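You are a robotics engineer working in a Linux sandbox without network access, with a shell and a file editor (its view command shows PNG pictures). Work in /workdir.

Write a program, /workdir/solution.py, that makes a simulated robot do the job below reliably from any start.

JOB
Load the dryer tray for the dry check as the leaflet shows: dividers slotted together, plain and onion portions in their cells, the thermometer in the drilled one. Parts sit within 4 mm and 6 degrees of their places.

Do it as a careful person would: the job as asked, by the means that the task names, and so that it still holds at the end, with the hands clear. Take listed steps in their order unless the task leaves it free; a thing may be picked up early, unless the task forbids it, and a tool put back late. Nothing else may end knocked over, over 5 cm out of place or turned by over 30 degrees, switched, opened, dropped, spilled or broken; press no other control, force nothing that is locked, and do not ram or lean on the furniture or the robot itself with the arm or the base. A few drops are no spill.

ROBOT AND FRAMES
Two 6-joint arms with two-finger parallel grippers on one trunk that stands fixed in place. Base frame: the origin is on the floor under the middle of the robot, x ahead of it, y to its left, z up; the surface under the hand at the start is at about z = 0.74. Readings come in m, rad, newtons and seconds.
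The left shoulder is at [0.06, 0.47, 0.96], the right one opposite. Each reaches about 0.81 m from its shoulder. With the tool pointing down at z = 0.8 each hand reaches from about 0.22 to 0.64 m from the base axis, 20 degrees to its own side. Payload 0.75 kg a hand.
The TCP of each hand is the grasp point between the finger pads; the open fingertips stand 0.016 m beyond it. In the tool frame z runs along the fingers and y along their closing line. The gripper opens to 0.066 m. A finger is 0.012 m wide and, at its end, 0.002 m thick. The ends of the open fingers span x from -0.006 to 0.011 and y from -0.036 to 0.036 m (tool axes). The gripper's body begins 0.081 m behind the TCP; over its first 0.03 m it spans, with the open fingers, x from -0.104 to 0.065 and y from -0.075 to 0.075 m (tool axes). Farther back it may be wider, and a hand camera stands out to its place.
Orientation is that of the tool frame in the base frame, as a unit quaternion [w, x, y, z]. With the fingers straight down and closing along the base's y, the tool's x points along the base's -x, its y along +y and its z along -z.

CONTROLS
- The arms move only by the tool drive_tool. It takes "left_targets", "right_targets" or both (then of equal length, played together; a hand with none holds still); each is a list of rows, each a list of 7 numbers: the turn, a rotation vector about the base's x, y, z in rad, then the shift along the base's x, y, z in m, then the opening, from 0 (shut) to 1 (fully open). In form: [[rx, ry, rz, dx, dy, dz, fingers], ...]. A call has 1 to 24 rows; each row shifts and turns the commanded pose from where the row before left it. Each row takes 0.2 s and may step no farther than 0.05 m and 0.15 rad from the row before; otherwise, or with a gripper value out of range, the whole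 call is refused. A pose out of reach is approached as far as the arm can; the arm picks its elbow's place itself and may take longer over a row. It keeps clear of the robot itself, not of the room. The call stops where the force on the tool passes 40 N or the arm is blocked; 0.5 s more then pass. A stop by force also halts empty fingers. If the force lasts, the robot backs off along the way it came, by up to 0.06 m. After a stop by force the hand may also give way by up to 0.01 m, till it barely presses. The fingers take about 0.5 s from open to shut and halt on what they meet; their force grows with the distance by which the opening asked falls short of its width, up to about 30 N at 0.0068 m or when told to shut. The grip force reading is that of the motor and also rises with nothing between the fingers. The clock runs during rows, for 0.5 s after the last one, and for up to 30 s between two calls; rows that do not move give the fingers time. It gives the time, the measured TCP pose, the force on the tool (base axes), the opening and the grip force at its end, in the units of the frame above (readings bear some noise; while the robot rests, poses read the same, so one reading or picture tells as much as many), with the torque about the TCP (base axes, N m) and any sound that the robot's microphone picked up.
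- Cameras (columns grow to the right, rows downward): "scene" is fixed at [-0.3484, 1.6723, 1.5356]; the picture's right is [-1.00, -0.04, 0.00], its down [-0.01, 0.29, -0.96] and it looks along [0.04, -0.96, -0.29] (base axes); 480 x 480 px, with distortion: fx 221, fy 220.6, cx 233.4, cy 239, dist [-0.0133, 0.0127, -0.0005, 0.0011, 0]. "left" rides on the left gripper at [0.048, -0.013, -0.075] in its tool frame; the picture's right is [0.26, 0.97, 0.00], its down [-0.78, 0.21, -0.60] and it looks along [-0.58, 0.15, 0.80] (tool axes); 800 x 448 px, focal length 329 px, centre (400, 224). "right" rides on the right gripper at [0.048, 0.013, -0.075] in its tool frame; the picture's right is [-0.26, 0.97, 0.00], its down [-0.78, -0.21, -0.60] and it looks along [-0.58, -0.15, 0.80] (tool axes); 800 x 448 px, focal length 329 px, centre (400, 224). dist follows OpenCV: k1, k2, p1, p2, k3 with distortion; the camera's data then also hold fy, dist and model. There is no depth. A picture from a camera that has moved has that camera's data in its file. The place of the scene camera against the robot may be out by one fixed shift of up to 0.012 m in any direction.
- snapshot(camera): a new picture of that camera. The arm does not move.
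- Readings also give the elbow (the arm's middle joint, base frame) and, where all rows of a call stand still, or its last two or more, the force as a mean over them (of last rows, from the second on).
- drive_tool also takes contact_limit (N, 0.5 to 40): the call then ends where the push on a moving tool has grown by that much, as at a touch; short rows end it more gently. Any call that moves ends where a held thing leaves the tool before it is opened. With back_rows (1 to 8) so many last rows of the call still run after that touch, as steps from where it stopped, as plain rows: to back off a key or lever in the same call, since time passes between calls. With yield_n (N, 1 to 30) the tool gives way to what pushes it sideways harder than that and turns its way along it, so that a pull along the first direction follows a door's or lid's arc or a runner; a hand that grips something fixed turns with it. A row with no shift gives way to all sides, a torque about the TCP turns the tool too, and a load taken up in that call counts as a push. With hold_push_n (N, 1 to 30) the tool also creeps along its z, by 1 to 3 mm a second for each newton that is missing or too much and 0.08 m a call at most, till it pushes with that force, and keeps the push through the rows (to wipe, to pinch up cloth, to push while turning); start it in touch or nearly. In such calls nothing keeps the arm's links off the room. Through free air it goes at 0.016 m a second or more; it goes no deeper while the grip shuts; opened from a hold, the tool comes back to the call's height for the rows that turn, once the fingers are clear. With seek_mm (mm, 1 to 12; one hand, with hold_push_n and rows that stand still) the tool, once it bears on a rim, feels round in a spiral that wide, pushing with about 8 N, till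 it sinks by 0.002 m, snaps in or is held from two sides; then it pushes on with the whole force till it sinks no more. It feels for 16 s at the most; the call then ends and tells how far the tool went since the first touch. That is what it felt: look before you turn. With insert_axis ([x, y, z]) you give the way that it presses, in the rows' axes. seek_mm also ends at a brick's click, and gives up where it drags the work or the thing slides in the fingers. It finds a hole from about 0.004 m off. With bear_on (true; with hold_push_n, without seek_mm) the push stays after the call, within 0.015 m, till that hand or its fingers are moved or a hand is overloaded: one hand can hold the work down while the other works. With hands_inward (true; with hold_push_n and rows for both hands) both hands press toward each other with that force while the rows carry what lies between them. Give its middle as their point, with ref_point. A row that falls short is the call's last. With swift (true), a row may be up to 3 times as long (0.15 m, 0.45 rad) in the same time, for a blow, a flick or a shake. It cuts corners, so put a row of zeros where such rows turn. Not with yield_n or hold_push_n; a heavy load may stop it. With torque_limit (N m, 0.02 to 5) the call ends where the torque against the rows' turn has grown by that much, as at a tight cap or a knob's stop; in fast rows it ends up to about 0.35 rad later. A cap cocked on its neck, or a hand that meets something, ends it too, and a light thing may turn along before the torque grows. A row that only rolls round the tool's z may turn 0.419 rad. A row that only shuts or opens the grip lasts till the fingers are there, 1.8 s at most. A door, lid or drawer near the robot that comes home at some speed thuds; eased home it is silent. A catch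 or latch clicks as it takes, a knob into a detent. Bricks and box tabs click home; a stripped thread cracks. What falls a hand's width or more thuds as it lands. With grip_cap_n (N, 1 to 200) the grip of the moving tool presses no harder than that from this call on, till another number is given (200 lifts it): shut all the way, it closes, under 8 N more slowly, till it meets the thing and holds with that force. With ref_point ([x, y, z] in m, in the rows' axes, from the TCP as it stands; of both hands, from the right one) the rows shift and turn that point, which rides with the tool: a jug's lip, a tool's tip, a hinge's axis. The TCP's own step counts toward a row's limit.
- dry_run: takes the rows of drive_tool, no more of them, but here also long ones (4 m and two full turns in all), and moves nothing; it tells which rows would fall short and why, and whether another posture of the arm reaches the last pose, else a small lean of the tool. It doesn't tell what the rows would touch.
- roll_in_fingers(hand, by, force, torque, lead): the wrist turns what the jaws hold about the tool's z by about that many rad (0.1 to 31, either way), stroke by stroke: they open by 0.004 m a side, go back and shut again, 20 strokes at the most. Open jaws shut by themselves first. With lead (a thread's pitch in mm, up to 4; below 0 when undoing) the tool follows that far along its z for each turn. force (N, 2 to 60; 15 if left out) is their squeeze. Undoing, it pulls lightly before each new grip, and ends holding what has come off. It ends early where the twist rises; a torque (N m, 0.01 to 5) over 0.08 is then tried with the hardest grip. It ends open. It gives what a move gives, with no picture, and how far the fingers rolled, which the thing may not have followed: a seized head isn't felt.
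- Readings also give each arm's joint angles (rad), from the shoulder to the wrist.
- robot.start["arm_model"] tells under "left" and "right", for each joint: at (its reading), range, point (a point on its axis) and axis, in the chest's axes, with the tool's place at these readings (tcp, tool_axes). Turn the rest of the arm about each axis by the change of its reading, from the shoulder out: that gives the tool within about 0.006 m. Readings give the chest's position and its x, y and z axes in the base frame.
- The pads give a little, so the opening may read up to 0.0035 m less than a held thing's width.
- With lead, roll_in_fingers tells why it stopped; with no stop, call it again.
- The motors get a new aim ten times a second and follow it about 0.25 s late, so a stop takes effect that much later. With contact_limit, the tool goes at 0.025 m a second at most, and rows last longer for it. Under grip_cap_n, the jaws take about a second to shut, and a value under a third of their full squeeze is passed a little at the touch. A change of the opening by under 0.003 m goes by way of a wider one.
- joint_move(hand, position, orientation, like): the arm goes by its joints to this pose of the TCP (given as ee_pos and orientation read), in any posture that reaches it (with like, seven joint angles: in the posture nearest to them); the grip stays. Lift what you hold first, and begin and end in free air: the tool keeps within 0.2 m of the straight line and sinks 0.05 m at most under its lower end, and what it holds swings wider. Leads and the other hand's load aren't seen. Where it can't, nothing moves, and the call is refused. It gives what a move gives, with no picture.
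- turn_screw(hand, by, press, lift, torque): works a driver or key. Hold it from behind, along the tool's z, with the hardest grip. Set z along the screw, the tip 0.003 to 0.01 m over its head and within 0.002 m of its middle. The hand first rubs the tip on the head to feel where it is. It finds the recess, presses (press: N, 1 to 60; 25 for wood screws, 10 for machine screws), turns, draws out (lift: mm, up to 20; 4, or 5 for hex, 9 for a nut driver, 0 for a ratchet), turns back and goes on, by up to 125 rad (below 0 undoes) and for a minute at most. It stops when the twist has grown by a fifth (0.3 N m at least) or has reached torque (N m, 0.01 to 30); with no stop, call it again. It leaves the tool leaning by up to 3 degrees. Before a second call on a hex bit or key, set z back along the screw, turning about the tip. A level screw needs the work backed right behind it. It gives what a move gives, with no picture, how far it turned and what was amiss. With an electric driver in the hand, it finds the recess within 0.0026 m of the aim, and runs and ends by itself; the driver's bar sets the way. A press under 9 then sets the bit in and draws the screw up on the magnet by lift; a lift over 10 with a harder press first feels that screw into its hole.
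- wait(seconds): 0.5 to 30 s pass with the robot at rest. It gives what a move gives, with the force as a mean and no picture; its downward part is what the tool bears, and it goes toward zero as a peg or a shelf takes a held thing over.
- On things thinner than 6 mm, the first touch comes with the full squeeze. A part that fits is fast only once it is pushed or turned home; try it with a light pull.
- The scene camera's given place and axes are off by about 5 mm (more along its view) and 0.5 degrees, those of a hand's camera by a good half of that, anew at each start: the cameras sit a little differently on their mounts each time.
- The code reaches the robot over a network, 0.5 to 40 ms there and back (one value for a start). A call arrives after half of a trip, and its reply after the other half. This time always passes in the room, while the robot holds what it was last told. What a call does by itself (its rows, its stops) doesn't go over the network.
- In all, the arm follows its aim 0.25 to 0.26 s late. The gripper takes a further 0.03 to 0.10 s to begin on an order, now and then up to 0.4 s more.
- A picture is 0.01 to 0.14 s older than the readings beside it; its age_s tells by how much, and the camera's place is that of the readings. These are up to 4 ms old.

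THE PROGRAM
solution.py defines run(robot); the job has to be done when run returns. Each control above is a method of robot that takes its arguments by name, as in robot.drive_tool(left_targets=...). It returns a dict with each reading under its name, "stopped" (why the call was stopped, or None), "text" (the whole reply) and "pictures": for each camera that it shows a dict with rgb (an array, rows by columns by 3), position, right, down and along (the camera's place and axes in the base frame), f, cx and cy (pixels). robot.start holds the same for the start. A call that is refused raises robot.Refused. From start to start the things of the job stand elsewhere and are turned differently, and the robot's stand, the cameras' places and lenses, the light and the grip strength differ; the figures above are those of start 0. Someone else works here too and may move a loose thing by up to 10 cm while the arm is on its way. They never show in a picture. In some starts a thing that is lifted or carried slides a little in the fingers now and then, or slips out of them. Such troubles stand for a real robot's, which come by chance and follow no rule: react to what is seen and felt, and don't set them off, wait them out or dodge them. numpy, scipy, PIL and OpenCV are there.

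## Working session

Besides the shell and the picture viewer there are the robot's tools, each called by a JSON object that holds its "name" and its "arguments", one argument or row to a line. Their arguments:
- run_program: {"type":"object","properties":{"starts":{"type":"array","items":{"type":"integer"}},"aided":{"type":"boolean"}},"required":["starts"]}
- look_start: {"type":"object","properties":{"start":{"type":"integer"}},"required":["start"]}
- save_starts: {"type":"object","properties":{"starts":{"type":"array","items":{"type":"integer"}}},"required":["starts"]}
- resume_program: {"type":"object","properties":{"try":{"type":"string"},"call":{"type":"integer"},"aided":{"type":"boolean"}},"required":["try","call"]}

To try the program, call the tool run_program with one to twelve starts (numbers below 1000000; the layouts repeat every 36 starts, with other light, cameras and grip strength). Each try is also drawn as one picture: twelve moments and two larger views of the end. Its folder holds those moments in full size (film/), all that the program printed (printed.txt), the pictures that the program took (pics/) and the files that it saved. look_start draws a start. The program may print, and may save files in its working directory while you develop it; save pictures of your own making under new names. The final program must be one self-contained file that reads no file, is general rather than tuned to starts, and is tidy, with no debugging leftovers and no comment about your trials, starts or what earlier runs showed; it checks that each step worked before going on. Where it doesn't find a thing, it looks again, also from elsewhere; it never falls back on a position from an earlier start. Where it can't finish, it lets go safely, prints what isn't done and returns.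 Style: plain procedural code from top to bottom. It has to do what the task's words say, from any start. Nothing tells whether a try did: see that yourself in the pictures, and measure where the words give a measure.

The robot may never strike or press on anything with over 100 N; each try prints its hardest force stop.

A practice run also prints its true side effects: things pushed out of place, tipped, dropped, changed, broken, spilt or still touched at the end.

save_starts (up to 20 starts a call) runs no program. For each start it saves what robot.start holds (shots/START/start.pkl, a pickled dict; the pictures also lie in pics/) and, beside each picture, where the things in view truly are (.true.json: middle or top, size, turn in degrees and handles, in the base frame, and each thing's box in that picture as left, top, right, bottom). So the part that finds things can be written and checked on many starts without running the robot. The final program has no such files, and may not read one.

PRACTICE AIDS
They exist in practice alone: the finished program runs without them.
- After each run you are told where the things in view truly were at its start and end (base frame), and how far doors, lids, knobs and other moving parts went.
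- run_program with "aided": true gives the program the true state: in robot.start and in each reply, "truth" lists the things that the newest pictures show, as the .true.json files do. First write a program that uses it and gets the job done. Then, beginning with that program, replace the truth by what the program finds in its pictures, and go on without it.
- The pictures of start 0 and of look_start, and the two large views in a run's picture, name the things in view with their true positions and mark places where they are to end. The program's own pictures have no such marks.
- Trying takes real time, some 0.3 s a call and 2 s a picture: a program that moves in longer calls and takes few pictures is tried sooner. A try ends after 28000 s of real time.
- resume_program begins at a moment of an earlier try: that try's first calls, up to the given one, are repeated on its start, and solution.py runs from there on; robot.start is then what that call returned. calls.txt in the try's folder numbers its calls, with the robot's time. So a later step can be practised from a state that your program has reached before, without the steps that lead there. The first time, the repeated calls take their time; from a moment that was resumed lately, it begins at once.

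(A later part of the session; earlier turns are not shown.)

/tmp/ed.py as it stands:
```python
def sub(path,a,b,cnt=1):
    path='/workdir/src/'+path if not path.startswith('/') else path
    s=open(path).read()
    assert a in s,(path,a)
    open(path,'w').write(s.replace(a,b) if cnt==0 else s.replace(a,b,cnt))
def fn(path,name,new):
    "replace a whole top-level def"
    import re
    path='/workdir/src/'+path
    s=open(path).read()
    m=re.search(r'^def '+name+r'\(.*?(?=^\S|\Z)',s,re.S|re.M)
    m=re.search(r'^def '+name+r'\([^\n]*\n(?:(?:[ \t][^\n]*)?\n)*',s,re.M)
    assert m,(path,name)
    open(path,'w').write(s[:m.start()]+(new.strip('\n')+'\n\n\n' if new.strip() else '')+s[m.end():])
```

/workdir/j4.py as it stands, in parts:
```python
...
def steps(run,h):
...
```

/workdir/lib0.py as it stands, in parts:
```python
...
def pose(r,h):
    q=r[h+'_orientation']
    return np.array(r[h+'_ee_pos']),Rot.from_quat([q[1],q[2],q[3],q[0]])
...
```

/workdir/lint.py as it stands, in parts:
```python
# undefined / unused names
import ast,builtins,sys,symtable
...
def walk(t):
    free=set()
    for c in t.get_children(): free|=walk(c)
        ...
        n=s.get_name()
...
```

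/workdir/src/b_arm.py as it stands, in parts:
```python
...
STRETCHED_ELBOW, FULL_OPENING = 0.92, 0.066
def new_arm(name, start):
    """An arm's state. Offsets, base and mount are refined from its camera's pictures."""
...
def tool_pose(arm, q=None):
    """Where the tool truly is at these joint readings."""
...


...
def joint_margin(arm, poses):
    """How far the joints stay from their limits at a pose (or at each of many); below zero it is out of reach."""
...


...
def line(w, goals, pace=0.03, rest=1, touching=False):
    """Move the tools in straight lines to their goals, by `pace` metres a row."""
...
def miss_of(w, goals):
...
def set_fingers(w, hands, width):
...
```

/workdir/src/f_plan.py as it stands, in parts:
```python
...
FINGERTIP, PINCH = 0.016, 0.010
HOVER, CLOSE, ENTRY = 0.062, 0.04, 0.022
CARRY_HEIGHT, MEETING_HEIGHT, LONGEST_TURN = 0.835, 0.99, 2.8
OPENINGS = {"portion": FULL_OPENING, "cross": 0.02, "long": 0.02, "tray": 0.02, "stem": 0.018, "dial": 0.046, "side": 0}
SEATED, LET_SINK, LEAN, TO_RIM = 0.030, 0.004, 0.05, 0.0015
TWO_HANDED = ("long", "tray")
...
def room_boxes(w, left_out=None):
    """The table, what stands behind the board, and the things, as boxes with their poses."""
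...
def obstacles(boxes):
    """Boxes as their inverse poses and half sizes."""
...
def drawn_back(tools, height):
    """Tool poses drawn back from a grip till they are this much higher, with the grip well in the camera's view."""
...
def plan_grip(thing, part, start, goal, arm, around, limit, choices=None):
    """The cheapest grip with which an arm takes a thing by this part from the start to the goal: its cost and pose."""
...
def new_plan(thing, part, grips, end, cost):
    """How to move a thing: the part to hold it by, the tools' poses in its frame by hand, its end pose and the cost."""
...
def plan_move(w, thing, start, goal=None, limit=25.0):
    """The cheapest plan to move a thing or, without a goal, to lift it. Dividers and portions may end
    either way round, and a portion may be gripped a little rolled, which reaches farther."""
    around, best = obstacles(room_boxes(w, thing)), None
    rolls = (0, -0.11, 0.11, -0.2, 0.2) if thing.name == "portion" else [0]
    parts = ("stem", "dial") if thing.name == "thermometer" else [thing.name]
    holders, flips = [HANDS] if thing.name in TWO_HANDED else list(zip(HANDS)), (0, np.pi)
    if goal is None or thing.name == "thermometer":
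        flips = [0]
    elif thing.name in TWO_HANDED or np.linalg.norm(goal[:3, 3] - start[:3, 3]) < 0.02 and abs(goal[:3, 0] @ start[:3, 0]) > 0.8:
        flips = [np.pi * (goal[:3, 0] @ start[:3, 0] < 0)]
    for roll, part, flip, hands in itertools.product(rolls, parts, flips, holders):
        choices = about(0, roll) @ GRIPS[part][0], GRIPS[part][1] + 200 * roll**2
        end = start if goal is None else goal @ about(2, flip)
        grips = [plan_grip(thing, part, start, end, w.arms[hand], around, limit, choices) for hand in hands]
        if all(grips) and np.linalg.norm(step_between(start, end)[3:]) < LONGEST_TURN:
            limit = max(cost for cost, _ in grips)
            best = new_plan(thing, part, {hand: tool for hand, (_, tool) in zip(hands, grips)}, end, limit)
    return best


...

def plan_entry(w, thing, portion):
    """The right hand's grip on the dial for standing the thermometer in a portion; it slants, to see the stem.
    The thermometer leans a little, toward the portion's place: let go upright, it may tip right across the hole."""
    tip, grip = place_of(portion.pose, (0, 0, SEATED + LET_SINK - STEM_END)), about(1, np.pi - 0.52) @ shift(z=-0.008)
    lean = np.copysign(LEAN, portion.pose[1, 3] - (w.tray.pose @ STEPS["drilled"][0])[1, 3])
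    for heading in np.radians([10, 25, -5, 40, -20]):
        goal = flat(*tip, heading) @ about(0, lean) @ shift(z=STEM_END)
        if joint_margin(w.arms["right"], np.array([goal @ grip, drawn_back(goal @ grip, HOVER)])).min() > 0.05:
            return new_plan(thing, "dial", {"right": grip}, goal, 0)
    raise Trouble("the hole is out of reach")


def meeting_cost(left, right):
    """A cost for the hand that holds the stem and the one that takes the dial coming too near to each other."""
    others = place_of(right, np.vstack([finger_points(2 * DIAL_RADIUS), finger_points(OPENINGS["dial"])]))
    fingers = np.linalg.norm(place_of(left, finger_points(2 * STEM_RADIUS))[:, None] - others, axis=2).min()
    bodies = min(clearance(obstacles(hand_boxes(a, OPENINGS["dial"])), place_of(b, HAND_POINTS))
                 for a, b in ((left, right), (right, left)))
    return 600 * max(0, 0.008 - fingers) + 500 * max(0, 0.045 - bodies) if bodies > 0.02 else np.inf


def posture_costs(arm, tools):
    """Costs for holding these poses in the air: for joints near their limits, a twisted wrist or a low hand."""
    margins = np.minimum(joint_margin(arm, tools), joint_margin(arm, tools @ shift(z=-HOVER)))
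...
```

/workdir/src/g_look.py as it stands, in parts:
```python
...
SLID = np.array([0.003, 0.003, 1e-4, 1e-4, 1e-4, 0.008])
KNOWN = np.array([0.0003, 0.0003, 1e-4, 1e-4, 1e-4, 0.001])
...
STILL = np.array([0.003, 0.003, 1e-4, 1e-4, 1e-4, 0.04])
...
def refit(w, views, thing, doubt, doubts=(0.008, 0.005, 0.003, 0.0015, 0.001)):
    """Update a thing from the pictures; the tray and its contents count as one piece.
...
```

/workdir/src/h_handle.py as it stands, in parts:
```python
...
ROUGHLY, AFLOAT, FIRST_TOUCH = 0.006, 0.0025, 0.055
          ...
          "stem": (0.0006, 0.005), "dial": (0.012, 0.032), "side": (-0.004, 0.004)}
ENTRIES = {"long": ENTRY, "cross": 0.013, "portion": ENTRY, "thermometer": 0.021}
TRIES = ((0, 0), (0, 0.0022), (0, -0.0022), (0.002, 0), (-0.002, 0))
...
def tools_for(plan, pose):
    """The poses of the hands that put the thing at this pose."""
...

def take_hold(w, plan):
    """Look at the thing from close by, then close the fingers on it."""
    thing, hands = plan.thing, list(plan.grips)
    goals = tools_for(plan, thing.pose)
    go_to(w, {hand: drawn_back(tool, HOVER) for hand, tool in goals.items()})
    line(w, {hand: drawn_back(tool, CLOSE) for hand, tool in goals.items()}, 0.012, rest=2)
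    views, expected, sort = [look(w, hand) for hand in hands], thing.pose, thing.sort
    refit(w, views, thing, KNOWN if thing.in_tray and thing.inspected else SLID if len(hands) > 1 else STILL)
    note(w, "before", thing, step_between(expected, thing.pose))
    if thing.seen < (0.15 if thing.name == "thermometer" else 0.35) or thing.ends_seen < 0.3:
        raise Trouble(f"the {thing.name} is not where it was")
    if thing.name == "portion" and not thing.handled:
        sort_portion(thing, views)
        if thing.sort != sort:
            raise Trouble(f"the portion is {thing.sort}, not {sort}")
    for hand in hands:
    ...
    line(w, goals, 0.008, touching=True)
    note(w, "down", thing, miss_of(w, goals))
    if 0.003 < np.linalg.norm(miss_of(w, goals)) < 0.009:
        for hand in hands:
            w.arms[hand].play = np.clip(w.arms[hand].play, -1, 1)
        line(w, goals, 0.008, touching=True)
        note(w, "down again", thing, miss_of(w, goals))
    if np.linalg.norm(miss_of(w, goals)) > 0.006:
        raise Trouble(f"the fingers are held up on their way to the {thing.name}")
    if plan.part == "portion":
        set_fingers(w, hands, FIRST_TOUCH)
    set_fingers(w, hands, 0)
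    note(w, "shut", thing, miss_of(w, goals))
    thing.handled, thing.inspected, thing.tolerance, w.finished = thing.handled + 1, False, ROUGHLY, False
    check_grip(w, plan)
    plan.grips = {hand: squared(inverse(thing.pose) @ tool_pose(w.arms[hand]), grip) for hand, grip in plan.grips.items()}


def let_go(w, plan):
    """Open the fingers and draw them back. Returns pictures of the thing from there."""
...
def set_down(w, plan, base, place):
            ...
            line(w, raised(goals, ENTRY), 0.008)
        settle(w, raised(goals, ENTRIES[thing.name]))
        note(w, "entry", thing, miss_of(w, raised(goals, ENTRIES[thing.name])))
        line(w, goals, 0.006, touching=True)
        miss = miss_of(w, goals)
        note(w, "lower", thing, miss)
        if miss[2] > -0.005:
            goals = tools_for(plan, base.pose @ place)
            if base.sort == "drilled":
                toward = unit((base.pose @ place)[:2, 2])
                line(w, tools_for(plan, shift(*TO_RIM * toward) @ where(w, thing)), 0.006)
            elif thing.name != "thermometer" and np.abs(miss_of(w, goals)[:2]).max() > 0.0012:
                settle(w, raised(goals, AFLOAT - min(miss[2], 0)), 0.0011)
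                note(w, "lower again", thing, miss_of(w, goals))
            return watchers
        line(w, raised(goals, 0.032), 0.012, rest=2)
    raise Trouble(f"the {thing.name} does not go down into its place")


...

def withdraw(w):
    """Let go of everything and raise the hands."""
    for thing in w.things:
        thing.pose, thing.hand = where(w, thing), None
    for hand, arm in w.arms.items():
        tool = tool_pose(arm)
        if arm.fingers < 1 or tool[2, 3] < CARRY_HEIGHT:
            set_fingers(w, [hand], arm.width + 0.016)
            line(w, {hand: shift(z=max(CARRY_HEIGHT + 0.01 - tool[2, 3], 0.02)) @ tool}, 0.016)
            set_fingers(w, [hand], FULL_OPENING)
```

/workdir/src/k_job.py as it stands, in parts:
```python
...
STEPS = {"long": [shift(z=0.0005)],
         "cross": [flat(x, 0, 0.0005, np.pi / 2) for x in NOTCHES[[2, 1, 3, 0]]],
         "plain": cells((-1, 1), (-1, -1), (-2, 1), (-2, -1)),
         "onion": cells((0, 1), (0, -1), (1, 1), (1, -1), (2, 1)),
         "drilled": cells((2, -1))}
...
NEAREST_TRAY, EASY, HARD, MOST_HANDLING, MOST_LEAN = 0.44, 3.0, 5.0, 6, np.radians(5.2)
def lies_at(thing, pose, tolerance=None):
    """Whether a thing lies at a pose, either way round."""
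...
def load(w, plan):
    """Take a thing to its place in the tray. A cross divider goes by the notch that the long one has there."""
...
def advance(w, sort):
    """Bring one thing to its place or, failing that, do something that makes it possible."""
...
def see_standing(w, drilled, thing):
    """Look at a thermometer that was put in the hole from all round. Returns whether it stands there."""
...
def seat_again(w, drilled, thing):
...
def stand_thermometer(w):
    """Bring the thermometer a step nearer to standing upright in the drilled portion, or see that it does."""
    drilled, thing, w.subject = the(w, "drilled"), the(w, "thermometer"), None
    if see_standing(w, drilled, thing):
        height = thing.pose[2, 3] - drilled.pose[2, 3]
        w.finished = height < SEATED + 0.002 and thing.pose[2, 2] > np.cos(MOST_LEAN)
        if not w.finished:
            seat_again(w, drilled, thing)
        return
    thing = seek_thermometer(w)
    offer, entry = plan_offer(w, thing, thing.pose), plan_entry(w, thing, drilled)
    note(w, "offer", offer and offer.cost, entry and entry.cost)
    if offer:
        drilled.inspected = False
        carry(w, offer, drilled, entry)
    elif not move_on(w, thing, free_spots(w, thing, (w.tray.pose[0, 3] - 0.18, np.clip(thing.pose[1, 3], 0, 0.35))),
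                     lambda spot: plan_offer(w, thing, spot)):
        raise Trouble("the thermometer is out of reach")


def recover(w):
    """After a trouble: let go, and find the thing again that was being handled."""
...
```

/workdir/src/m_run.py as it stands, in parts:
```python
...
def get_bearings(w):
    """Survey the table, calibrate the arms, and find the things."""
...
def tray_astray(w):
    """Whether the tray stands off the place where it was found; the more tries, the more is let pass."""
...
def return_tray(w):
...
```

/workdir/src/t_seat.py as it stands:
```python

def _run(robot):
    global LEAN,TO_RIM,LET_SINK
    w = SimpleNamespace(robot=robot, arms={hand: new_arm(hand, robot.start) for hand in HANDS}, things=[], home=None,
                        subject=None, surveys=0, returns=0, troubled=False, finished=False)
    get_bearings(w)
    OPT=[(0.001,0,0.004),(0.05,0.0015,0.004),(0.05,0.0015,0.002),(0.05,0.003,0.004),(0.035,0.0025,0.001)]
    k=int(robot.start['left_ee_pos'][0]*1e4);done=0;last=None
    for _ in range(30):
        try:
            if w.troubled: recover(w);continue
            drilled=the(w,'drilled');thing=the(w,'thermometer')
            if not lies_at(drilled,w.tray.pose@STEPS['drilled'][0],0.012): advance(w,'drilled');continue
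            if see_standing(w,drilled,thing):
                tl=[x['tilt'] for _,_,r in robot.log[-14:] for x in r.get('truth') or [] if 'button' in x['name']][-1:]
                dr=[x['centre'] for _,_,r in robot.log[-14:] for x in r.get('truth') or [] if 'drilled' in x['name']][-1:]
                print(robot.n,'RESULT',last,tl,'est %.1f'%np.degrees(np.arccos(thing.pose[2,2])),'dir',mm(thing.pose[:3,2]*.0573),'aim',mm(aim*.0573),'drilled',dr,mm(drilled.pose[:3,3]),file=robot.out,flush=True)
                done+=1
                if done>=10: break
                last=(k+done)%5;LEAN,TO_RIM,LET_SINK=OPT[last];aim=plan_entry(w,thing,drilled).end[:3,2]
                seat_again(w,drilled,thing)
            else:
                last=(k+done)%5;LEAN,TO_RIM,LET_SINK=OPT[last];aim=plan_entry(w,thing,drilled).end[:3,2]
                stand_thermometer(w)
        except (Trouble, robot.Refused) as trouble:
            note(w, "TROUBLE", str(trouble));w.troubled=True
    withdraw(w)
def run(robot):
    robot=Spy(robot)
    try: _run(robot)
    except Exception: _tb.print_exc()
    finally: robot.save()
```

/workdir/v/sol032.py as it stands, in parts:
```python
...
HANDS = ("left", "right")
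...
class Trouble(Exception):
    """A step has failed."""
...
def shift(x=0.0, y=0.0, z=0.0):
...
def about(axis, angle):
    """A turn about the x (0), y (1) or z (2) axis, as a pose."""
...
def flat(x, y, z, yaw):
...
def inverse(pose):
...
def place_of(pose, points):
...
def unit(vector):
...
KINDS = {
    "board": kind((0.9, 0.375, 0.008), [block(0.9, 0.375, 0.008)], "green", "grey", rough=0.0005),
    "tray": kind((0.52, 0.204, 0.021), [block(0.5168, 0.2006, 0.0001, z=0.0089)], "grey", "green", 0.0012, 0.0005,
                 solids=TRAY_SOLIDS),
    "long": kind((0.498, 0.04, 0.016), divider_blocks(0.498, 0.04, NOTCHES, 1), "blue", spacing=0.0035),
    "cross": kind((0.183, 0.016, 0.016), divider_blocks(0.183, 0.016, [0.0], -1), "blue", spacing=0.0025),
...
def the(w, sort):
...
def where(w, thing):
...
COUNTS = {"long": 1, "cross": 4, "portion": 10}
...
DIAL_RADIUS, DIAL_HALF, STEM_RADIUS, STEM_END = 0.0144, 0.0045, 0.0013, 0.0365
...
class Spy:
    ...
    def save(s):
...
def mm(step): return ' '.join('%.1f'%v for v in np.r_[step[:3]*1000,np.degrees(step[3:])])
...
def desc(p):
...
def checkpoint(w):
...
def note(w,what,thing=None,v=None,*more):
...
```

```bash
cd /workdir && for d in runs/039_start61 runs/039_start65; do echo $d; grep -E "RESULT|(entry|lower|shut|down|before|held) thermo|hole" $d/notes.txt | cut -c1-135 | sed 's/RESULT //; s/drilled//; s/thermometer//' | head -36; done
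```

```text
runs/039_start61
68 before thermo -1.5 -1.2 -0.1 -0.0 -0.0 0.0 seen 0.33 at 393.9 434.8 746.8 tilt 169.4 ([0.397, 0.435, 0.764], 159)
70 down  0.3 -0.0 -0.7 
71 shut  0.2 -0.9 0.0 w 2.4 66.0
79 held thermo 5.5 0.3 -3.6 -0.1 0.8 0.0 seen 0.36 at 351.3 7.2 994.5 tilt 104.6
83 shut  -0.4 0.2 1.4 w 2.4 28.2
88 held thermo 0.9 0.6 -0.7 -0.9 -3.4 0.5 seen 0.39 at 350.7 5.9 994.1 tilt 101.1
96 hole [('right', '-0.7 0.2'), ('left', '-0.6 -1.5')] 
96 held thermo -1.9 -1.7 4.0 -0.8 -4.2 0.5 seen 0.42 at 487.2 -224.1 819.9 tilt 4.6 ([0.485, -0.226, 0.803], 5)
97 entry  -0.5 -0.6 0.0 
98 lower  -0.3 -0.9 -1.1 
112 2 [10] est 10.2 dir 6.0 -8.2 56.4 aim -0.5 2.8 57.2  [[0.481, -0.222, 0.762]] 484.5 -219.4 762.0
115 before thermo 0.5 -0.1 -0.0 0.0 -0.0 -0.0 seen 0.53 at 487.1 -223.0 791.3 tilt 10.2 ([0.482, -0.224, 0.775], 10)
117 down  -0.3 0.8 0.1 
118 shut  -1.6 0.9 -0.2 w 65.9 27.8
124 hole [('right', '2.1 2.3'), ('left', '2.3 0.3')] 
124 held thermo -3.3 1.4 1.7 0.0 -0.0 -0.0 seen 0.39 at 487.2 -218.9 827.8 tilt 2.4 ([0.481, -0.224, 0.811], 2)
126 entry  -0.6 -0.2 0.3 
127 lower  0.0 -0.2 -0.7 
141 3 [10] est 8.9 dir -1.0 -8.8 56.6 aim 0.5 -2.8 57.2  [[0.479, -0.228, 0.762]] 482.1 -225.2 762.0
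145 before thermo 0.1 0.1 -0.1 0.0 0.0 0.0 seen 0.48 at 482.4 -229.6 791.6 tilt 8.8 ([0.479, -0.23, 0.775], 10)
147 down  -0.5 -0.4 -0.1 
148 shut  -0.4 0.1 0.2 w 65.9 27.6
154 hole [('right', '0.1 1.2'), ('left', '-0.2 -0.7')] 
154 held thermo -0.2 0.6 0.4 0.0 1.9 -0.0 seen 0.44 at 481.1 -223.2 822.5 tilt 2.9 ([0.477, -0.228, 0.806], 2)
156 entry  -0.3 -0.7 0.3 
157 lower  -0.0 0.0 -0.1 
172 4 [1] est 2.4 dir -1.2 2.0 57.3 aim -0.3 2.0 57.3  [[0.479, -0.228, 0.762]] 482.4 -225.1 762.0
176 before thermo 0.1 0.1 -0.1 0.0 0.0 -0.0 seen 0.49 at 481.4 -223.9 791.6 tilt 2.4 ([0.478, -0.227, 0.775], 1)
178 down  -0.6 0.2 -0.8 
179 shut  -0.9 0.0 -0.7 w 65.9 28.0
185 hole [('right', '1.7 2.3'), ('left', '1.5 0.5')] 
185 held thermo -2.2 1.4 1.7 -0.6 0.5 0.4 seen 0.34 at 484.4 -222.4 828.4 tilt 1.0 ([0.479, -0.228, 0.813], 2)
186 entry  -0.9 -0.5 -1.1 
187 lower  -0.9 0.1 -0.8 
202 0 [3] est 4.0 dir -2.0 -3.5 57.2 aim -0.0 0.1 57.3  [[0.478, -0.23, 0.762]] 481.4 -227.6 762.0
206 before thermo 0.1 0.1 -0.1 0.0 0.0 0.0 seen 0.43 at 479.9 -228.9 791.8 tilt 4.0 ([0.477, -0.231, 0.775], 3)
runs/039_start65
70 before thermo -0.2 0.4 0.1 -0.0 -0.0 0.0 seen 0.35 at 340.8 569.5 744.0 tilt 179.9
73 down  -1.1 0.1 -0.6 
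74 shut  -0.9 0.2 0.1 w 2.2 66.2
81 held thermo 2.6 0.1 -1.2 -0.6 -2.1 0.1 seen 0.54 at 390.8 4.6 989.8 tilt 107.9
88 shut  1.0 0.3 -0.2 w 2.2 27.9
93 held thermo -0.3 -0.8 2.3 0.6 -0.8 -0.4 seen 0.52 at 388.9 4.9 989.2 tilt 106.7 ([0.386, 0.009, 0.994], 106)
101 hole [('right', '0.6 0.3'), ('left', '-0.5 2.5')] 
101 held thermo -1.0 0.4 1.0 0.2 0.0 -0.1 seen 0.43 at 526.5 -118.5 824.3 tilt 2.7 ([0.534, -0.124, 0.808], 2)
103 entry  -0.5 -0.1 -0.1 
104 lower  1.0 2.4 2.0 
118 2 [10] est 9.3 dir 3.8 -8.4 56.5 aim 0.5 -2.8 57.2  [[0.53, -0.128, 0.762]] 522.8 -121.7 762.0
122 before thermo -0.2 -0.4 0.0 -0.0 0.0 0.0 seen 0.55 at 524.8 -125.9 791.2 tilt 9.2 ([0.531, -0.13, 0.775], 10)
125 down  -0.0 1.6 -1.0 
126 shut  -0.2 2.2 -0.7 w 66.0 27.8
132 hole [('right', '0.5 3.3'), ('left', '-0.7 4.9')] 
132 held thermo -1.1 2.4 0.0 0.1 0.4 -0.1 seen 0.41 at 522.9 -117.7 825.2 tilt 3.0 ([0.53, -0.128, 0.809], 3)
133 entry  -0.3 0.2 -2.0 
134 lower  1.2 0.3 -0.9 
148 3 [10] est 10.4 dir -2.5 10.1 56.4 aim -0.5 2.8 57.2  [[0.527, -0.129, 0.762]] 520.0 -122.5 762.0
152 before thermo -0.4 -0.3 0.1 0.0 -0.0 0.0 seen 0.52 at 518.4 -118.1 791.0 tilt 10.4 ([0.527, -0.127, 0.775], 10)
155 down  0.5 2.2 -0.4 
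156 shut  -0.1 1.4 -0.2 w 66.0 28.3
162 hole [('right', '0.9 3.1'), ('left', '-0.4 4.3')] 
162 held thermo -1.9 0.6 1.4 0.0 -0.5 -0.0 seen 0.36 at 522.6 -118.8 825.7 tilt 1.6 ([0.529, -0.126, 0.81], 2)
163 entry  0.4 -0.2 0.9 
164 lower  0.4 1.5 -0.9 
178 4 [10] est 9.3 dir 4.8 -8.0 56.5 aim -0.3 2.0 57.3  [[0.525, -0.129, 0.762]] 517.2 -122.5 762.0
182 before thermo -0.5 0.1 -0.0 0.0 0.0 0.0 seen 0.55 at 519.9 -126.0 791.4 tilt 9.3 ([0.526, -0.13, 0.775], 10)
184 down  -1.7 -0.5 -1.3 
185 shut  -1.7 -0.6 -0.9 w 66.0 28.1
191 hole [('right', '1.2 0.6'), ('left', '0.7 2.8')] 
191 held thermo -1.1 -0.4 0.8 0.0 1.6 -0.0 seen 0.43 at 518.5 -123.3 824.2 tilt 1.6 ([0.525, -0.13, 0.808], 2)
192 entry  -0.6 0.3 -1.7 
193 lower  -0.2 0.7 -0.7 
207 0 [7] est 6.2 dir 6.1 -1.2 57.0 aim -0.0 0.1 57.3  [[0.524, -0.129, 0.762]] 516.4 -123.3 762.0
211 before thermo -0.2 0.0 0.2 0.0 0.0 -0.0 seen 0.49 at 519.2 -123.9 791.7 tilt 6.2 ([0.525, -0.13, 0.775], 7)
```

```bash
cd /workdir && grep -h -E "(entry|lower) thermo" runs/03[12]*/notes.txt | awk '{printf "%s %s %s %s | ", $2,$4,$5,$6; if ($2=="lower") print ""}' | head -40
```

```text
entry -4.5 2.7 0.7 | lower 1.5 -2.5 -1.0 | 
entry 0.2 -0.5 1.8 | lower -1.0 0.3 -4.3 | 
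entry 0.1 -0.8 -0.8 | lower 0.1 -0.4 -0.2 | 
entry 0.3 0.2 0.4 | lower 0.1 -1.4 -0.7 | 
entry -0.7 -1.4 -1.6 | lower -0.0 0.7 -1.0 | 
entry 0.9 -0.1 1.1 | lower 0.4 -0.8 -2.0 | 
entry -0.5 0.7 -0.5 | lower -0.7 -0.3 0.2 | 
entry -0.9 -0.5 -1.6 | lower 0.4 -1.1 -0.3 | 
entry 0.5 0.4 0.5 | lower -0.2 1.1 -1.2 | 
entry 0.7 -0.4 0.8 | lower 0.3 -0.6 -1.0 | 
entry 0.9 -1.8 -0.1 | lower -0.6 0.9 -0.7 | 
entry 0.1 -0.4 0.3 | lower 0.0 -0.4 -2.0 | 
entry 0.2 -0.5 -0.0 | lower -0.3 -0.2 -1.1 | 
entry -0.7 -0.2 -0.3 | lower 0.6 0.6 0.8 | 
entry -0.4 -0.2 0.1 | lower 0.0 1.6 -0.2 | 
entry -0.3 -1.7 0.6 | lower 2.7 1.9 2.3 | 
entry -0.2 -0.4 -0.3 | lower 0.7 0.2 0.1 | 
entry 0.4 -0.6 -0.3 | lower -0.5 0.9 -1.2 | 
entry 0.9 -0.8 0.2 | lower 0.2 1.6 0.4 | 
entry -0.3 -0.2 -1.2 | lower 1.4 1.9 1.4 | 
```

```bash
cd /workdir && PYTHONPATH=. python - <<'E'
from ed import *
fn('f_plan.py','plan_entry','''
def plan_entry(w, thing, portion):
    """The right hand's grip on the dial for standing the thermometer in a portion. It slants, to see the stem."""
    grip = about(1, np.pi - 0.52) @ shift(z=0.008 - FINGERTIP)
    for heading in np.radians([10, 25, -5, 40, -20]):
        goal = flat(*place_of(portion.pose, (0, 0, SEATED + LET_SINK)), heading)
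        if joint_margin(w.arms["right"], np.array([goal @ grip, drawn_back(goal @ grip, HOVER)])).min() > 0.05:
            return new_plan(thing, "dial", {"right": grip}, goal, 0)
    raise Trouble("the hole is out of reach")


def plan_nudge(w, thing, portion):
    """How one finger pushes a leaning thermometer's dial across the hole, till it leans just a little the other way."""
    x, y, _ = thing.pose[:3, 3] - portion.pose[:3, 3] + 0.03 * thing.pose[:3, 2]
    start, over_rim = flat(*thing.pose[:3, 3], np.arctan2(-x, y)), SEATED - 0.011
    end = shift(y=-2 * HOLE_PLAY - over_rim * (np.arccos(thing.pose[2, 2]) + SLIGHT_LEAN)) @ about(0, SLIGHT_LEAN)
    choices = list(itertools.product(np.radians(np.arange(-24, 25, 4)), (0, np.pi), np.radians(np.arange(-35, 46, 5))))
    tools = [shift(y=end[1, 3] + DIAL_RADIUS) @ about(0, roll) @ flat(0, -0.018, 0, flip) @ about(1, np.pi - lean)
             @ shift(z=0.008 - FINGERTIP) for roll, flip, lean in choices]
    best = plan_grip(thing, "edge", start, start, w.arms["right"], obstacles(room_boxes(w, thing)), 25,
                     (np.array(tools), np.zeros(len(tools))))
    return best and new_plan(thing, "edge", {"right": inverse(thing.pose) @ start @ best[1]}, start @ end, best[0])
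''')
sub('f_plan.py','SEATED, LET_SINK, LEAN, TO_RIM = 0.030, 0.004, 0.05, 0.0015','SEATED, LET_SINK, HOLE_PLAY, SLIGHT_LEAN = 0.0293, 0.0065, 0.00165, 0.05')
sub('f_plan.py','''"stem": 0.018, "dial": 0.046, "side": 0}''','''"side": 0,
            "stem": 0.018, "dial": 0.046, "edge": FULL_OPENING}''')
sub('h_handle.py','''            if base.sort == "drilled":
                toward = unit((base.pose @ place)[:2, 2])
                line(w, tools_for(plan, shift(*TO_RIM * toward) @ where(w, thing)), 0.006)
            elif thing.name''','''            if thing.name''')
sub('h_handle.py','"thermometer": 0.021}','"thermometer": 0.018}')
sub('h_handle.py','''def take_hold(w, plan):
    """Look at the thing from close by, then close the fingers on it."""''','''def reach_for(w, plan):
    """Look at the thing from close by, then lower the open fingers to it."""''')
sub('h_handle.py','''    refit(w, views, thing, KNOWN if thing.in_tray and thing.inspected else SLID if len(hands) > 1 else STILL)''',
'''    measured = thing.name in COUNTS and thing.in_tray and thing.inspected
    refit(w, views, thing, KNOWN if measured else SLID if len(hands) > 1 else STILL)''')
sub('h_handle.py','''on their way to the {thing.name}")
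''','''on their way to the {thing.name}")
    thing.handled, thing.inspected, thing.tolerance, w.finished = thing.handled + 1, False, ROUGHLY, False


def take_hold(w, plan):
    """Close the fingers on a thing; on a portion in two stages, as a quick grip may flip one that lies aslant."""
    thing, hands = plan.thing, list(plan.grips)
    reach_for(w, plan)
''')
sub('h_handle.py','''    note(w, "shut", thing, miss_of(w, goals))
    thing.handled, thing.inspected, thing.tolerance, w.finished = thing.handled + 1, False, ROUGHLY, False
''','''    note(w, "shut", thing, miss_of(w, tools_for(plan, thing.pose)))
''')
sub('h_handle.py','''def withdraw(w):''','''def nudge(w, plan):
    """Push the standing thermometer's dial by closing one finger on it, the last part in short steps."""
    thing, arm, change = plan.thing, w.arms["right"], inverse(plan.thing.pose) @ plan.end
    reach_for(w, plan)
    end = inverse(tool_pose(arm)) @ thing.pose @ change
    pusher = np.sign(plan.end[:3, 1] @ tool_pose(arm)[:3, 1])
    width = 2 * (pusher * end[1, 3] + DIAL_RADIUS * np.sqrt(1 - end[1, 2] ** 2) + DIAL_HALF * abs(end[1, 2]))
    for spare in SPARES:
        set_fingers(w, ["right"], width + spare)
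    note(w, "nudged", mm(np.array([width, arm.width, 0])), desc(plan), mm(plan.grips["right"][:3, 3]))
    let_go(w, plan)


def withdraw(w):''')
sub('h_handle.py','ENTRIES = ','SPARES = (0.016, 0.012, 0.008, 0.004, 0)\nENTRIES = ')
sub('k_job.py','''        w.finished = height < SEATED + 0.002 and thing.pose[2, 2] > np.cos(MOST_LEAN)
        if not w.finished:
            seat_again(w, drilled, thing)
        return''','''        w.finished = height < SEATED + 0.002 and thing.pose[2, 2] > np.cos(MOST_LEAN)
        if not w.finished:
            plan = height < SEATED + 0.002 and plan_nudge(w, thing, drilled)
            nudge(w, plan) if plan else seat_again(w, drilled, thing)
        return''')
open('src/t_seat.py','w').write('''

def _run(robot):
    global SPARES,SLIGHT_LEAN
    w = SimpleNamespace(robot=robot, arms={hand: new_arm(hand, robot.start) for hand in HANDS}, things=[], home=None,
                        subject=None, surveys=0, returns=0, troubled=False, finished=False)
    get_bearings(w)
    S5=(0.016, 0.012, 0.008, 0.004, 0)
    OPT=[(S5,0.05),(S5,0.03),((0.016,0),0.05),(S5,0.07)]
    k=int(robot.start['left_ee_pos'][0]*1e4);done=0;last=None
    for _ in range(36):
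        try:
            checkpoint(w)
            if w.troubled: recover(w);continue
            drilled=the(w,'drilled');thing=the(w,'thermometer')
            if not lies_at(drilled,w.tray.pose@STEPS['drilled'][0],0.012): advance(w,'drilled');continue
            if tray_astray(w) and not done: return_tray(w);continue
            if see_standing(w,drilled,thing):
                tl=[x['tilt'] for _,_,r in robot.log[-14:] for x in r.get('truth') or [] if 'button' in x['name']][-1:]
                dr=[x['centre'] for _,_,r in robot.log[-14:] for x in r.get('truth') or [] if 'drilled' in x['name']][-1:]
                print(robot.n,'RESULT',last,tl,'est %.1f'%np.degrees(np.arccos(thing.pose[2,2])),'dir',mm(thing.pose[:3,2]*.0573)[:-5],'off',mm(thing.pose[:3,3]-drilled.pose[:3,3]),'drilled',dr,file=robot.out,flush=True)
                done+=1
                if done>=15: break
                if thing.pose[2,2]<np.cos(MOST_LEAN):
                    k+=1;last=k%4;SPARES,SLIGHT_LEAN=OPT[last];plan=plan_nudge(w,thing,drilled)
                    if plan: nudge(w,plan);continue
                    note(w,'no nudge')
                if done%3==0: last='seat';seat_again(w,drilled,thing)
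                else: last='shove';SLIGHT_LEAN=0.19;nudge(w,plan_nudge(w,thing,drilled))
            else: stand_thermometer(w)
        except (Trouble, robot.Refused) as trouble:
            note(w, "TROUBLE", str(trouble));w.troubled=True
    withdraw(w)
def run(robot):
    robot=Spy(robot)
    try: _run(robot)
    except Exception: _tb.print_exc()
    finally: robot.save()
''')
E
./build.sh t_seat.py && python lint.py | grep UNDEF; export OMP_NUM_THREADS=1 OPENBLAS_NUM_THREADS=1; cat > e4.py <<'E'
import pickle,numpy as np,glob,sys,solution as S
np.set_printoptions(precision=1,suppress=True,linewidth=200)
for f in ['runs/031_start14/k_917_found.pkl','runs/032_start65/k_664_found.pkl','runs/032_start61/k_568_found.pkl']:
    w,(t,views,truth)=pickle.load(open(f,'rb'));w.robot=None
    for o in w.things:o.kind=S.KINDS[o.name]
    dr=S.the(w,'drilled')
    for a in range(0,360,30):
        t.pose=S.flat(*S.place_of(dr.pose,(0,0,.011)),np.radians(a))@S.shift(.00165)@S.about(1,.17)@S.shift(z=.0186)
        p=S.plan_nudge(w,t,dr)
        if p: T=t.pose@p.grips['right'];print(a,'c%.1f lean %d roll %d |'%(p.cost,np.degrees(np.arcsin(-T[2,0])),np.degrees(np.arcsin(T[2,1]))),end=' ')
        else: print(a,'none |',end=' ')
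    print()
E
python e4.py
```

```text
UNDEFINED RESUME in run
0 c1.1 lean 29 roll -8 | 30 c14.8 lean -14 roll 16 | 60 c12.9 lean -29 roll -8 | 90 c0.7 lean 30 roll 0 | 120 c0.5 lean 25 roll 0 | 150 c0.6 lean 24 roll -3 | 180 c1.6 lean 34 roll -8 | 210 c3.5 lean 4 roll -20 | 240 c3.0 lean 14 roll 16 | 270 c0.8 lean 29 roll 4 | 300 c0.5 lean 25 roll 0 | 330 c0.5 lean 25 roll 0 | 
0 c0.0 lean 5 roll 0 | 30 c0.1 lean 4 roll 4 | 60 c0.0 lean 5 roll 0 | 90 c0.0 lean 5 roll 0 | 120 c0.0 lean 5 roll 0 | 150 c0.0 lean 5 roll 0 | 180 c0.0 lean 9 roll 0 | 210 c0.1 lean 9 roll -4 | 240 c0.1 lean 4 roll 4 | 270 c0.0 lean 9 roll 0 | 300 c0.0 lean 5 roll 0 | 330 c0.0 lean 5 roll 0 | 
0 c0.0 lean 5 roll 0 | 30 c0.0 lean 5 roll 0 | 60 c0.0 lean 5 roll 0 | 90 c0.0 lean 5 roll 0 | 120 c0.0 lean 5 roll 0 | 150 c0.0 lean 5 roll 0 | 180 c0.0 lean 5 roll 0 | 210 c0.0 lean 5 roll 0 | 240 c0.0 lean 5 roll 0 | 270 c0.0 lean 5 roll 0 | 300 c0.0 lean 5 roll 0 | 330 c0.0 lean 5 roll 0 | 
```

{"name": "run_program", "arguments": {
  "starts": [14,58,59,61,65,42],
  "aided": true
}}

```text
start 14: the program ran to its end; ended at 730 s after 436 calls; force stops 0; side effects: none; picture: runs/040_start14/film.png
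truly, at the start (base frame, m): dryer tray middle [0.629, 0.12, 0.758], turned -90.0 degrees; long divider middle [0.481, 0.12, 0.756], turned -90.0 degrees; cross divider middle [0.355, 0.142, 0.748], turned -90.0 degrees; cross divider middle [0.398, 0.005, 0.756], turned -90.0 degrees; cross divider middle [0.438, 0.235, 0.756], turned -90.0 degrees; cross divider middle [0.438, 0.005, 0.756], turned -90.0 degrees; plain beef portion middle [0.456, 0.436, 0.759], turned 3.0 degrees; plain beef portion middle [0.409, 0.572, 0.759], turned -94.0 degrees; plain beef portion middle [0.581, 0.435, 0.759], turned -2.0 degrees; plain beef portion middle [0.595, 0.539, 0.759], turned 57.0 degrees; onion beef portion middle [0.436, -0.195, 0.759], turned 3.0 degrees; onion beef portion middle [0.425, -0.319, 0.759], turned 10.0 degrees; onion beef portion middle [0.556, -0.195, 0.759], turned -5.0 degrees; onion beef portion middle [0.628, -0.415, 0.751], turned 4.0 degrees; onion beef portion middle [0.676, -0.195, 0.759], turned 3.0 degrees; drilled onion portion middle [0.689, -0.308, 0.759], turned 134.0 degrees
truly, at the end (base frame, m): dryer tray middle [0.629, 0.121, 0.758], turned -90.0 degrees; long divider middle [0.481, 0.12, 0.756], turned -90.0 degrees; cross divider middle [0.355, 0.142, 0.748], turned -90.0 degrees; cross divider middle [0.398, 0.005, 0.756], turned -90.0 degrees; cross divider middle [0.438, 0.235, 0.756], turned -90.0 degrees; cross divider middle [0.438, 0.005, 0.756], turned -90.0 degrees; plain beef portion middle [0.456, 0.436, 0.759], turned 3.0 degrees; plain beef portion middle [0.409, 0.572, 0.759], turned -94.0 degrees; plain beef portion middle [0.581, 0.435, 0.759], turned -2.0 degrees; plain beef portion middle [0.595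, 0.539, 0.759], turned 57.0 degrees; onion beef portion middle [0.436, -0.195, 0.759], turned 3.0 degrees; onion beef portion middle [0.425, -0.319, 0.759], turned 10.0 degrees; onion beef portion middle [0.531, -0.284, 0.759], turned -10.0 degrees; onion beef portion middle [0.628, -0.415, 0.751], turned 4.0 degrees; onion beef portion middle [0.676, -0.195, 0.759], turned 3.0 degrees; drilled onion portion middle [0.591, -0.073, 0.762], turned -91.0 degrees
Traceback (most recent call last):
  File "solution.py", line 2246, in run
    try: _run(robot)
         ~~~~^^^^^^^
  File "solution.py", line 2239, in _run
    else: last='shove';SLIGHT_LEAN=0.19;nudge(w,plan_nudge(w,thing,drilled))
                                        ~~~~~^^^^^^^^^^^^^^^^^^^^^^^^^^^^^^^
  File "solution.py", line 1774, in nudge
    thing, arm, change = plan.thing, w.arms["right"], inverse(plan.thing.pose) @ plan.end
                         ^^^^^^^^^^
AttributeError: 'NoneType' object has no attribute 'thing'
calls 436 pictures 127 real s 733 cpu 140

start 58: the program ran to its end; ended at 788 s after 463 calls; force stops 0; side effects: none; picture: runs/040_start58/film.png
truly, at the start (base frame, m): dryer tray middle [0.528, 0.07, 0.758], turned -90.0 degrees; long divider middle [0.38, 0.07, 0.756], turned -90.0 degrees; cross divider middle [0.282, 0.168, 0.756], turned 83.0 degrees; cross divider middle [0.337, 0.185, 0.756], turned -90.0 degrees; cross divider middle [0.338, -0.045, 0.756], turned -90.0 degrees; plain beef portion middle [0.355, 0.385, 0.759], turned 4.0 degrees; plain beef portion middle [0.412, 0.519, 0.759], turned 48.0 degrees; plain beef portion middle [0.48, 0.385, 0.759], turned -2.0 degrees; plain beef portion middle [0.673, 0.413, 0.756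], turned 10.0 degrees; onion beef portion middle [0.348, -0.271, 0.759], turned -88.0 degrees; onion beef portion middle [0.36, -0.418, 0.755], turned -75.0 degrees; onion beef portion middle [0.456, -0.245, 0.759], turned -5.0 degrees; onion beef portion middle [0.463, -0.394, 0.757], turned -137.0 degrees; onion beef portion middle [0.576, -0.245, 0.759], turned 3.0 degrees; drilled onion portion middle [0.576, -0.335, 0.759], turned -2.0 degrees; button thermometer middle [0.58, 0.386, 0.763], turned -14.0 degrees
truly, at the end (base frame, m): dryer tray middle [0.528, 0.07, 0.758], turned -90.0 degrees; long divider middle [0.38, 0.07, 0.756], turned -90.0 degrees; cross divider middle [0.282, 0.168, 0.756], turned 83.0 degrees; cross divider middle [0.272, -0.073, 0.756], turned -84.0 degrees; cross divider middle [0.337, 0.185, 0.756], turned -90.0 degrees; cross divider middle [0.338, -0.045, 0.756], turned -90.0 degrees; plain beef portion middle [0.355, 0.385, 0.759], turned 4.0 degrees; plain beef portion middle [0.412, 0.519, 0.759], turned 48.0 degrees; plain beef portion middle [0.48, 0.385, 0.759], turned -2.0 degrees; plain beef portion middle [0.673, 0.413, 0.756], turned 10.0 degrees; onion beef portion middle [0.348, -0.271, 0.759], turned -88.0 degrees; onion beef portion middle [0.36, -0.418, 0.755], turned -75.0 degrees; onion beef portion middle [0.456, -0.245, 0.759], turned -5.0 degrees; onion beef portion middle [0.463, -0.394, 0.757], turned -137.0 degrees; onion beef portion middle [0.576, -0.245, 0.759], turned 3.0 degrees; drilled onion portion middle [0.482, -0.131, 0.762], turned -90.0 degrees
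calls 463 pictures 139 real s 765 cpu 159

start 59: the program ran to its end; ended at 739 s after 430 calls; force stops 0; side effects: none; picture: runs/040_start59/film.png
truly, at the start (base frame, m): dryer tray middle [0.579, -0.03, 0.758], turned -90.0 degrees; long divider middle [0.43, -0.03, 0.756], turned -90.0 degrees; cross divider middle [0.348, 0.085, 0.756], turned -90.0 degrees; cross divider middle [0.348, -0.145, 0.756], turned -90.0 degrees; cross divider middle [0.388, 0.085, 0.756], turned -90.0 degrees; cross divider middle [0.388, -0.145, 0.756], turned -90.0 degrees; plain beef portion middle [0.352, 0.321, 0.759], turned 142.0 degrees; plain beef portion middle [0.447, 0.491, 0.751], turned 166.0 degrees; plain beef portion middle [0.531, 0.285, 0.759], turned -2.0 degrees; plain beef portion middle [0.574, 0.449, 0.755], turned 10.0 degrees; onion beef portion middle [0.386, -0.345, 0.759], turned 3.0 degrees; onion beef portion middle [0.386, -0.435, 0.759], turned -4.0 degrees; onion beef portion middle [0.506, -0.345, 0.759], turned -5.0 degrees; onion beef portion middle [0.506, -0.435, 0.759], turned 2.0 degrees; onion beef portion middle [0.622, -0.454, 0.759], turned -105.0 degrees; drilled onion portion middle [0.389, -0.509, 0.751], turned 1.0 degrees
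truly, at the end (base frame, m): dryer tray middle [0.579, -0.03, 0.758], turned -90.0 degrees; long divider middle [0.43, -0.03, 0.756], turned -90.0 degrees; cross divider middle [0.348, 0.085, 0.756], turned -90.0 degrees; cross divider middle [0.348, -0.145, 0.756], turned -90.0 degrees; cross divider middle [0.388, 0.085, 0.756], turned -90.0 degrees; cross divider middle [0.388, -0.145, 0.756], turned -90.0 degrees; plain beef portion middle [0.352, 0.321, 0.759], turned 142.0 degrees; plain beef portion middle [0.447, 0.491, 0.751], turned 166.0 degrees; plain beef portion middle [0.531, 0.285, 0.759], turned -2.0 degrees; plain beef portion middle [0.632, 0.481, 0.751], turned 8.0 degrees; onion beef portion middle [0.386, -0.345, 0.759], turned 3.0 degrees; onion beef portion middle [0.386, -0.435, 0.759], turned -4.0 degrees; onion beef portion middle [0.506, -0.345, 0.759], turned -5.0 degrees; onion beef portion middle [0.506, -0.435, 0.759], turned 2.0 degrees; onion beef portion middle [0.622, -0.454, 0.759], turned -105.0 degrees; drilled onion portion middle [0.527, -0.23, 0.762], turned 90.0 degrees
calls 430 pictures 115 real s 700 cpu 111

start 61: the program ran to its end; ended at 757 s after 426 calls; force stops 0; side effects: none; picture: runs/040_start61/film.png
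truly, at the start (base frame, m): dryer tray middle [0.529, -0.03, 0.758], turned -90.0 degrees; long divider middle [0.381, -0.03, 0.756], turned -90.0 degrees; cross divider middle [0.297, 0.085, 0.756], turned -90.0 degrees; cross divider middle [0.287, -0.16, 0.756], turned 83.0 degrees; cross divider middle [0.338, 0.085, 0.756], turned -90.0 degrees; cross divider middle [0.338, -0.145, 0.756], turned -90.0 degrees; plain beef portion middle [0.356, 0.285, 0.759], turned 4.0 degrees; plain beef portion middle [0.488, 0.285, 0.759], turned -14.0 degrees; plain beef portion middle [0.623, 0.412, 0.759], turned -158.0 degrees; plain beef portion middle [0.48, 0.399, 0.759], turned -4.0 degrees; onion beef portion middle [0.336, -0.345, 0.759], turned 3.0 degrees; onion beef portion middle [0.336, -0.435, 0.759], turned -4.0 degrees; onion beef portion middle [0.447, -0.426, 0.759], turned 88.0 degrees; onion beef portion middle [0.333, -0.538, 0.751], turned 10.0 degrees; onion beef portion middle [0.514, -0.564, 0.751], turned -3.0 degrees; drilled onion portion middle [0.592, -0.396, 0.759], turned 145.0 degrees
truly, at the end (base frame, m): dryer tray middle [0.529, -0.03, 0.758], turned -90.0 degrees; long divider middle [0.381, -0.03, 0.756], turned -90.0 degrees; cross divider middle [0.287, -0.16, 0.756], turned 83.0 degrees; cross divider middle [0.338, 0.085, 0.756], turned -90.0 degrees; cross divider middle [0.338, -0.145, 0.756], turned -90.0 degrees; plain beef portion middle [0.356, 0.285, 0.759], turned 4.0 degrees; plain beef portion middle [0.488, 0.285, 0.759], turned -14.0 degrees; plain beef portion middle [0.623, 0.412, 0.759], turned -158.0 degrees; plain beef portion middle [0.48, 0.399, 0.759], turned -4.0 degrees; onion beef portion middle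 [0.336, -0.345, 0.759], turned 3.0 degrees; onion beef portion middle [0.336, -0.435, 0.759], turned -4.0 degrees; onion beef portion middle [0.447, -0.426, 0.759], turned 88.0 degrees; onion beef portion middle [0.333, -0.538, 0.751], turned 10.0 degrees; onion beef portion middle [0.514, -0.564, 0.751], turned -3.0 degrees; drilled onion portion middle [0.48, -0.226, 0.762], turned 91.0 degrees; button thermometer middle [0.481, -0.225, 0.775], turned -89.0 degrees
calls 426 pictures 112 real s 672 cpu 109

start 65: the program ran to its end; ended at 715 s after 431 calls; force stops 0; side effects: none; picture: runs/040_start65/film.png
truly, at the start (base frame, m): dryer tray middle [0.579, 0.07, 0.758], turned -90.0 degrees; long divider middle [0.43, 0.07, 0.756], turned -90.0 degrees; cross divider middle [0.348, 0.185, 0.756], turned -90.0 degrees; cross divider middle [0.348, -0.045, 0.756], turned -90.0 degrees; cross divider middle [0.388, 0.185, 0.756], turned -90.0 degrees; cross divider middle [0.388, -0.045, 0.756], turned -90.0 degrees; plain beef portion middle [0.406, 0.385, 0.759], turned 4.0 degrees; plain beef portion middle [0.406, 0.475, 0.759], turned -3.0 degrees; plain beef portion middle [0.531, 0.385, 0.759], turned -2.0 degrees; plain beef portion middle [0.529, 0.523, 0.759], turned -68.0 degrees; onion beef portion middle [0.374, -0.252, 0.759], turned -100.0 degrees; onion beef portion middle [0.348, -0.427, 0.751], turned 164.0 degrees; onion beef portion middle [0.607, -0.461, 0.751], turned -175.0 degrees; onion beef portion middle [0.471, -0.397, 0.757], turned 136.0 degrees; onion beef portion middle [0.626, -0.245, 0.759], turned 3.0 degrees; drilled onion portion middle [0.626, -0.335, 0.759], turned -2.0 degrees
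truly, at the end (base frame, m): dryer tray middle [0.578, 0.07, 0.758], turned -90.0 degrees; long divider middle [0.43, 0.07, 0.756], turned -90.0 degrees; cross divider middle [0.348, 0.185, 0.756], turned -90.0 degrees; cross divider middle [0.348, -0.045, 0.756], turned -90.0 degrees; cross divider middle [0.388, 0.185, 0.756], turned -90.0 degrees; cross divider middle [0.388, -0.045, 0.756], turned -90.0 degrees; plain beef portion middle [0.406, 0.385, 0.759], turned 4.0 degrees; plain beef portion middle [0.406, 0.475, 0.759], turned -3.0 degrees; plain beef portion middle [0.531, 0.385, 0.759], turned -2.0 degrees; plain beef portion middle [0.529, 0.523, 0.759], turned -68.0 degrees; onion beef portion middle [0.374, -0.252, 0.759], turned -100.0 degrees; onion beef portion middle [0.348, -0.427, 0.751], turned 164.0 degrees; onion beef portion middle [0.607, -0.461, 0.751], turned -175.0 degrees; onion beef portion middle [0.471, -0.397, 0.757], turned 136.0 degrees; onion beef portion middle [0.626, -0.245, 0.759], turned 3.0 degrees; drilled onion portion middle [0.531, -0.132, 0.762], turned 91.0 degrees
calls 431 pictures 112 real s 679 cpu 109

start 42: the program ran to its end; ended at 734 s after 447 calls; force stops 0; side effects: none; picture: runs/040_start42/film.png
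truly, at the start (base frame, m): dryer tray middle [0.628, 0.07, 0.758], turned -90.0 degrees; long divider middle [0.48, 0.07, 0.756], turned -90.0 degrees; cross divider middle [0.397, 0.185, 0.756], turned -90.0 degrees; cross divider middle [0.398, -0.045, 0.756], turned -90.0 degrees; cross divider middle [0.437, 0.185, 0.756], turned -90.0 degrees; cross divider middle [0.438, -0.045, 0.756], turned -90.0 degrees; plain beef portion middle [0.548, 0.573, 0.751], turned -177.0 degrees; plain beef portion middle [0.397, 0.449, 0.759], turned 177.0 degrees; plain beef portion middle [0.58, 0.385, 0.759], turned -2.0 degrees; plain beef portion middle [0.58, 0.475, 0.759], turned 5.0 degrees; onion beef portion middle [0.436, -0.245, 0.759], turned 3.0 degrees; onion beef portion middle [0.43, -0.453, 0.751], turned -107.0 degrees; onion beef portion middle [0.556, -0.245, 0.759], turned -5.0 degrees; onion beef portion middle [0.554, -0.428, 0.751], turned -148.0 degrees; onion beef portion middle [0.708, -0.25, 0.759], turned 170.0 degrees; drilled onion portion middle [0.676, -0.335, 0.759], turned -2.0 degrees
truly, at the end (base frame, m): dryer tray middle [0.628, 0.07, 0.758], turned -90.0 degrees; long divider middle [0.48, 0.07, 0.756], turned -90.0 degrees; cross divider middle [0.397, 0.185, 0.756], turned -90.0 degrees; cross divider middle [0.398, -0.045, 0.756], turned -90.0 degrees; cross divider middle [0.437, 0.185, 0.756], turned -90.0 degrees; cross divider middle [0.438, -0.045, 0.756], turned -90.0 degrees; plain beef portion middle [0.548, 0.573, 0.751], turned -177.0 degrees; plain beef portion middle [0.397, 0.449, 0.759], turned 177.0 degrees; plain beef portion middle [0.58, 0.385, 0.759], turned -2.0 degrees; plain beef portion middle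 [0.58, 0.475, 0.759], turned 5.0 degrees; onion beef portion middle [0.436, -0.245, 0.759], turned 3.0 degrees; onion beef portion middle [0.43, -0.453, 0.751], turned -107.0 degrees; onion beef portion middle [0.556, -0.245, 0.759], turned -5.0 degrees; onion beef portion middle [0.554, -0.428, 0.751], turned -148.0 degrees; onion beef portion middle [0.708, -0.25, 0.759], turned 170.0 degrees; drilled onion portion middle [0.581, -0.124, 0.762], turned 90.0 degrees
calls 447 pictures 116 real s 706 cpu 115
```

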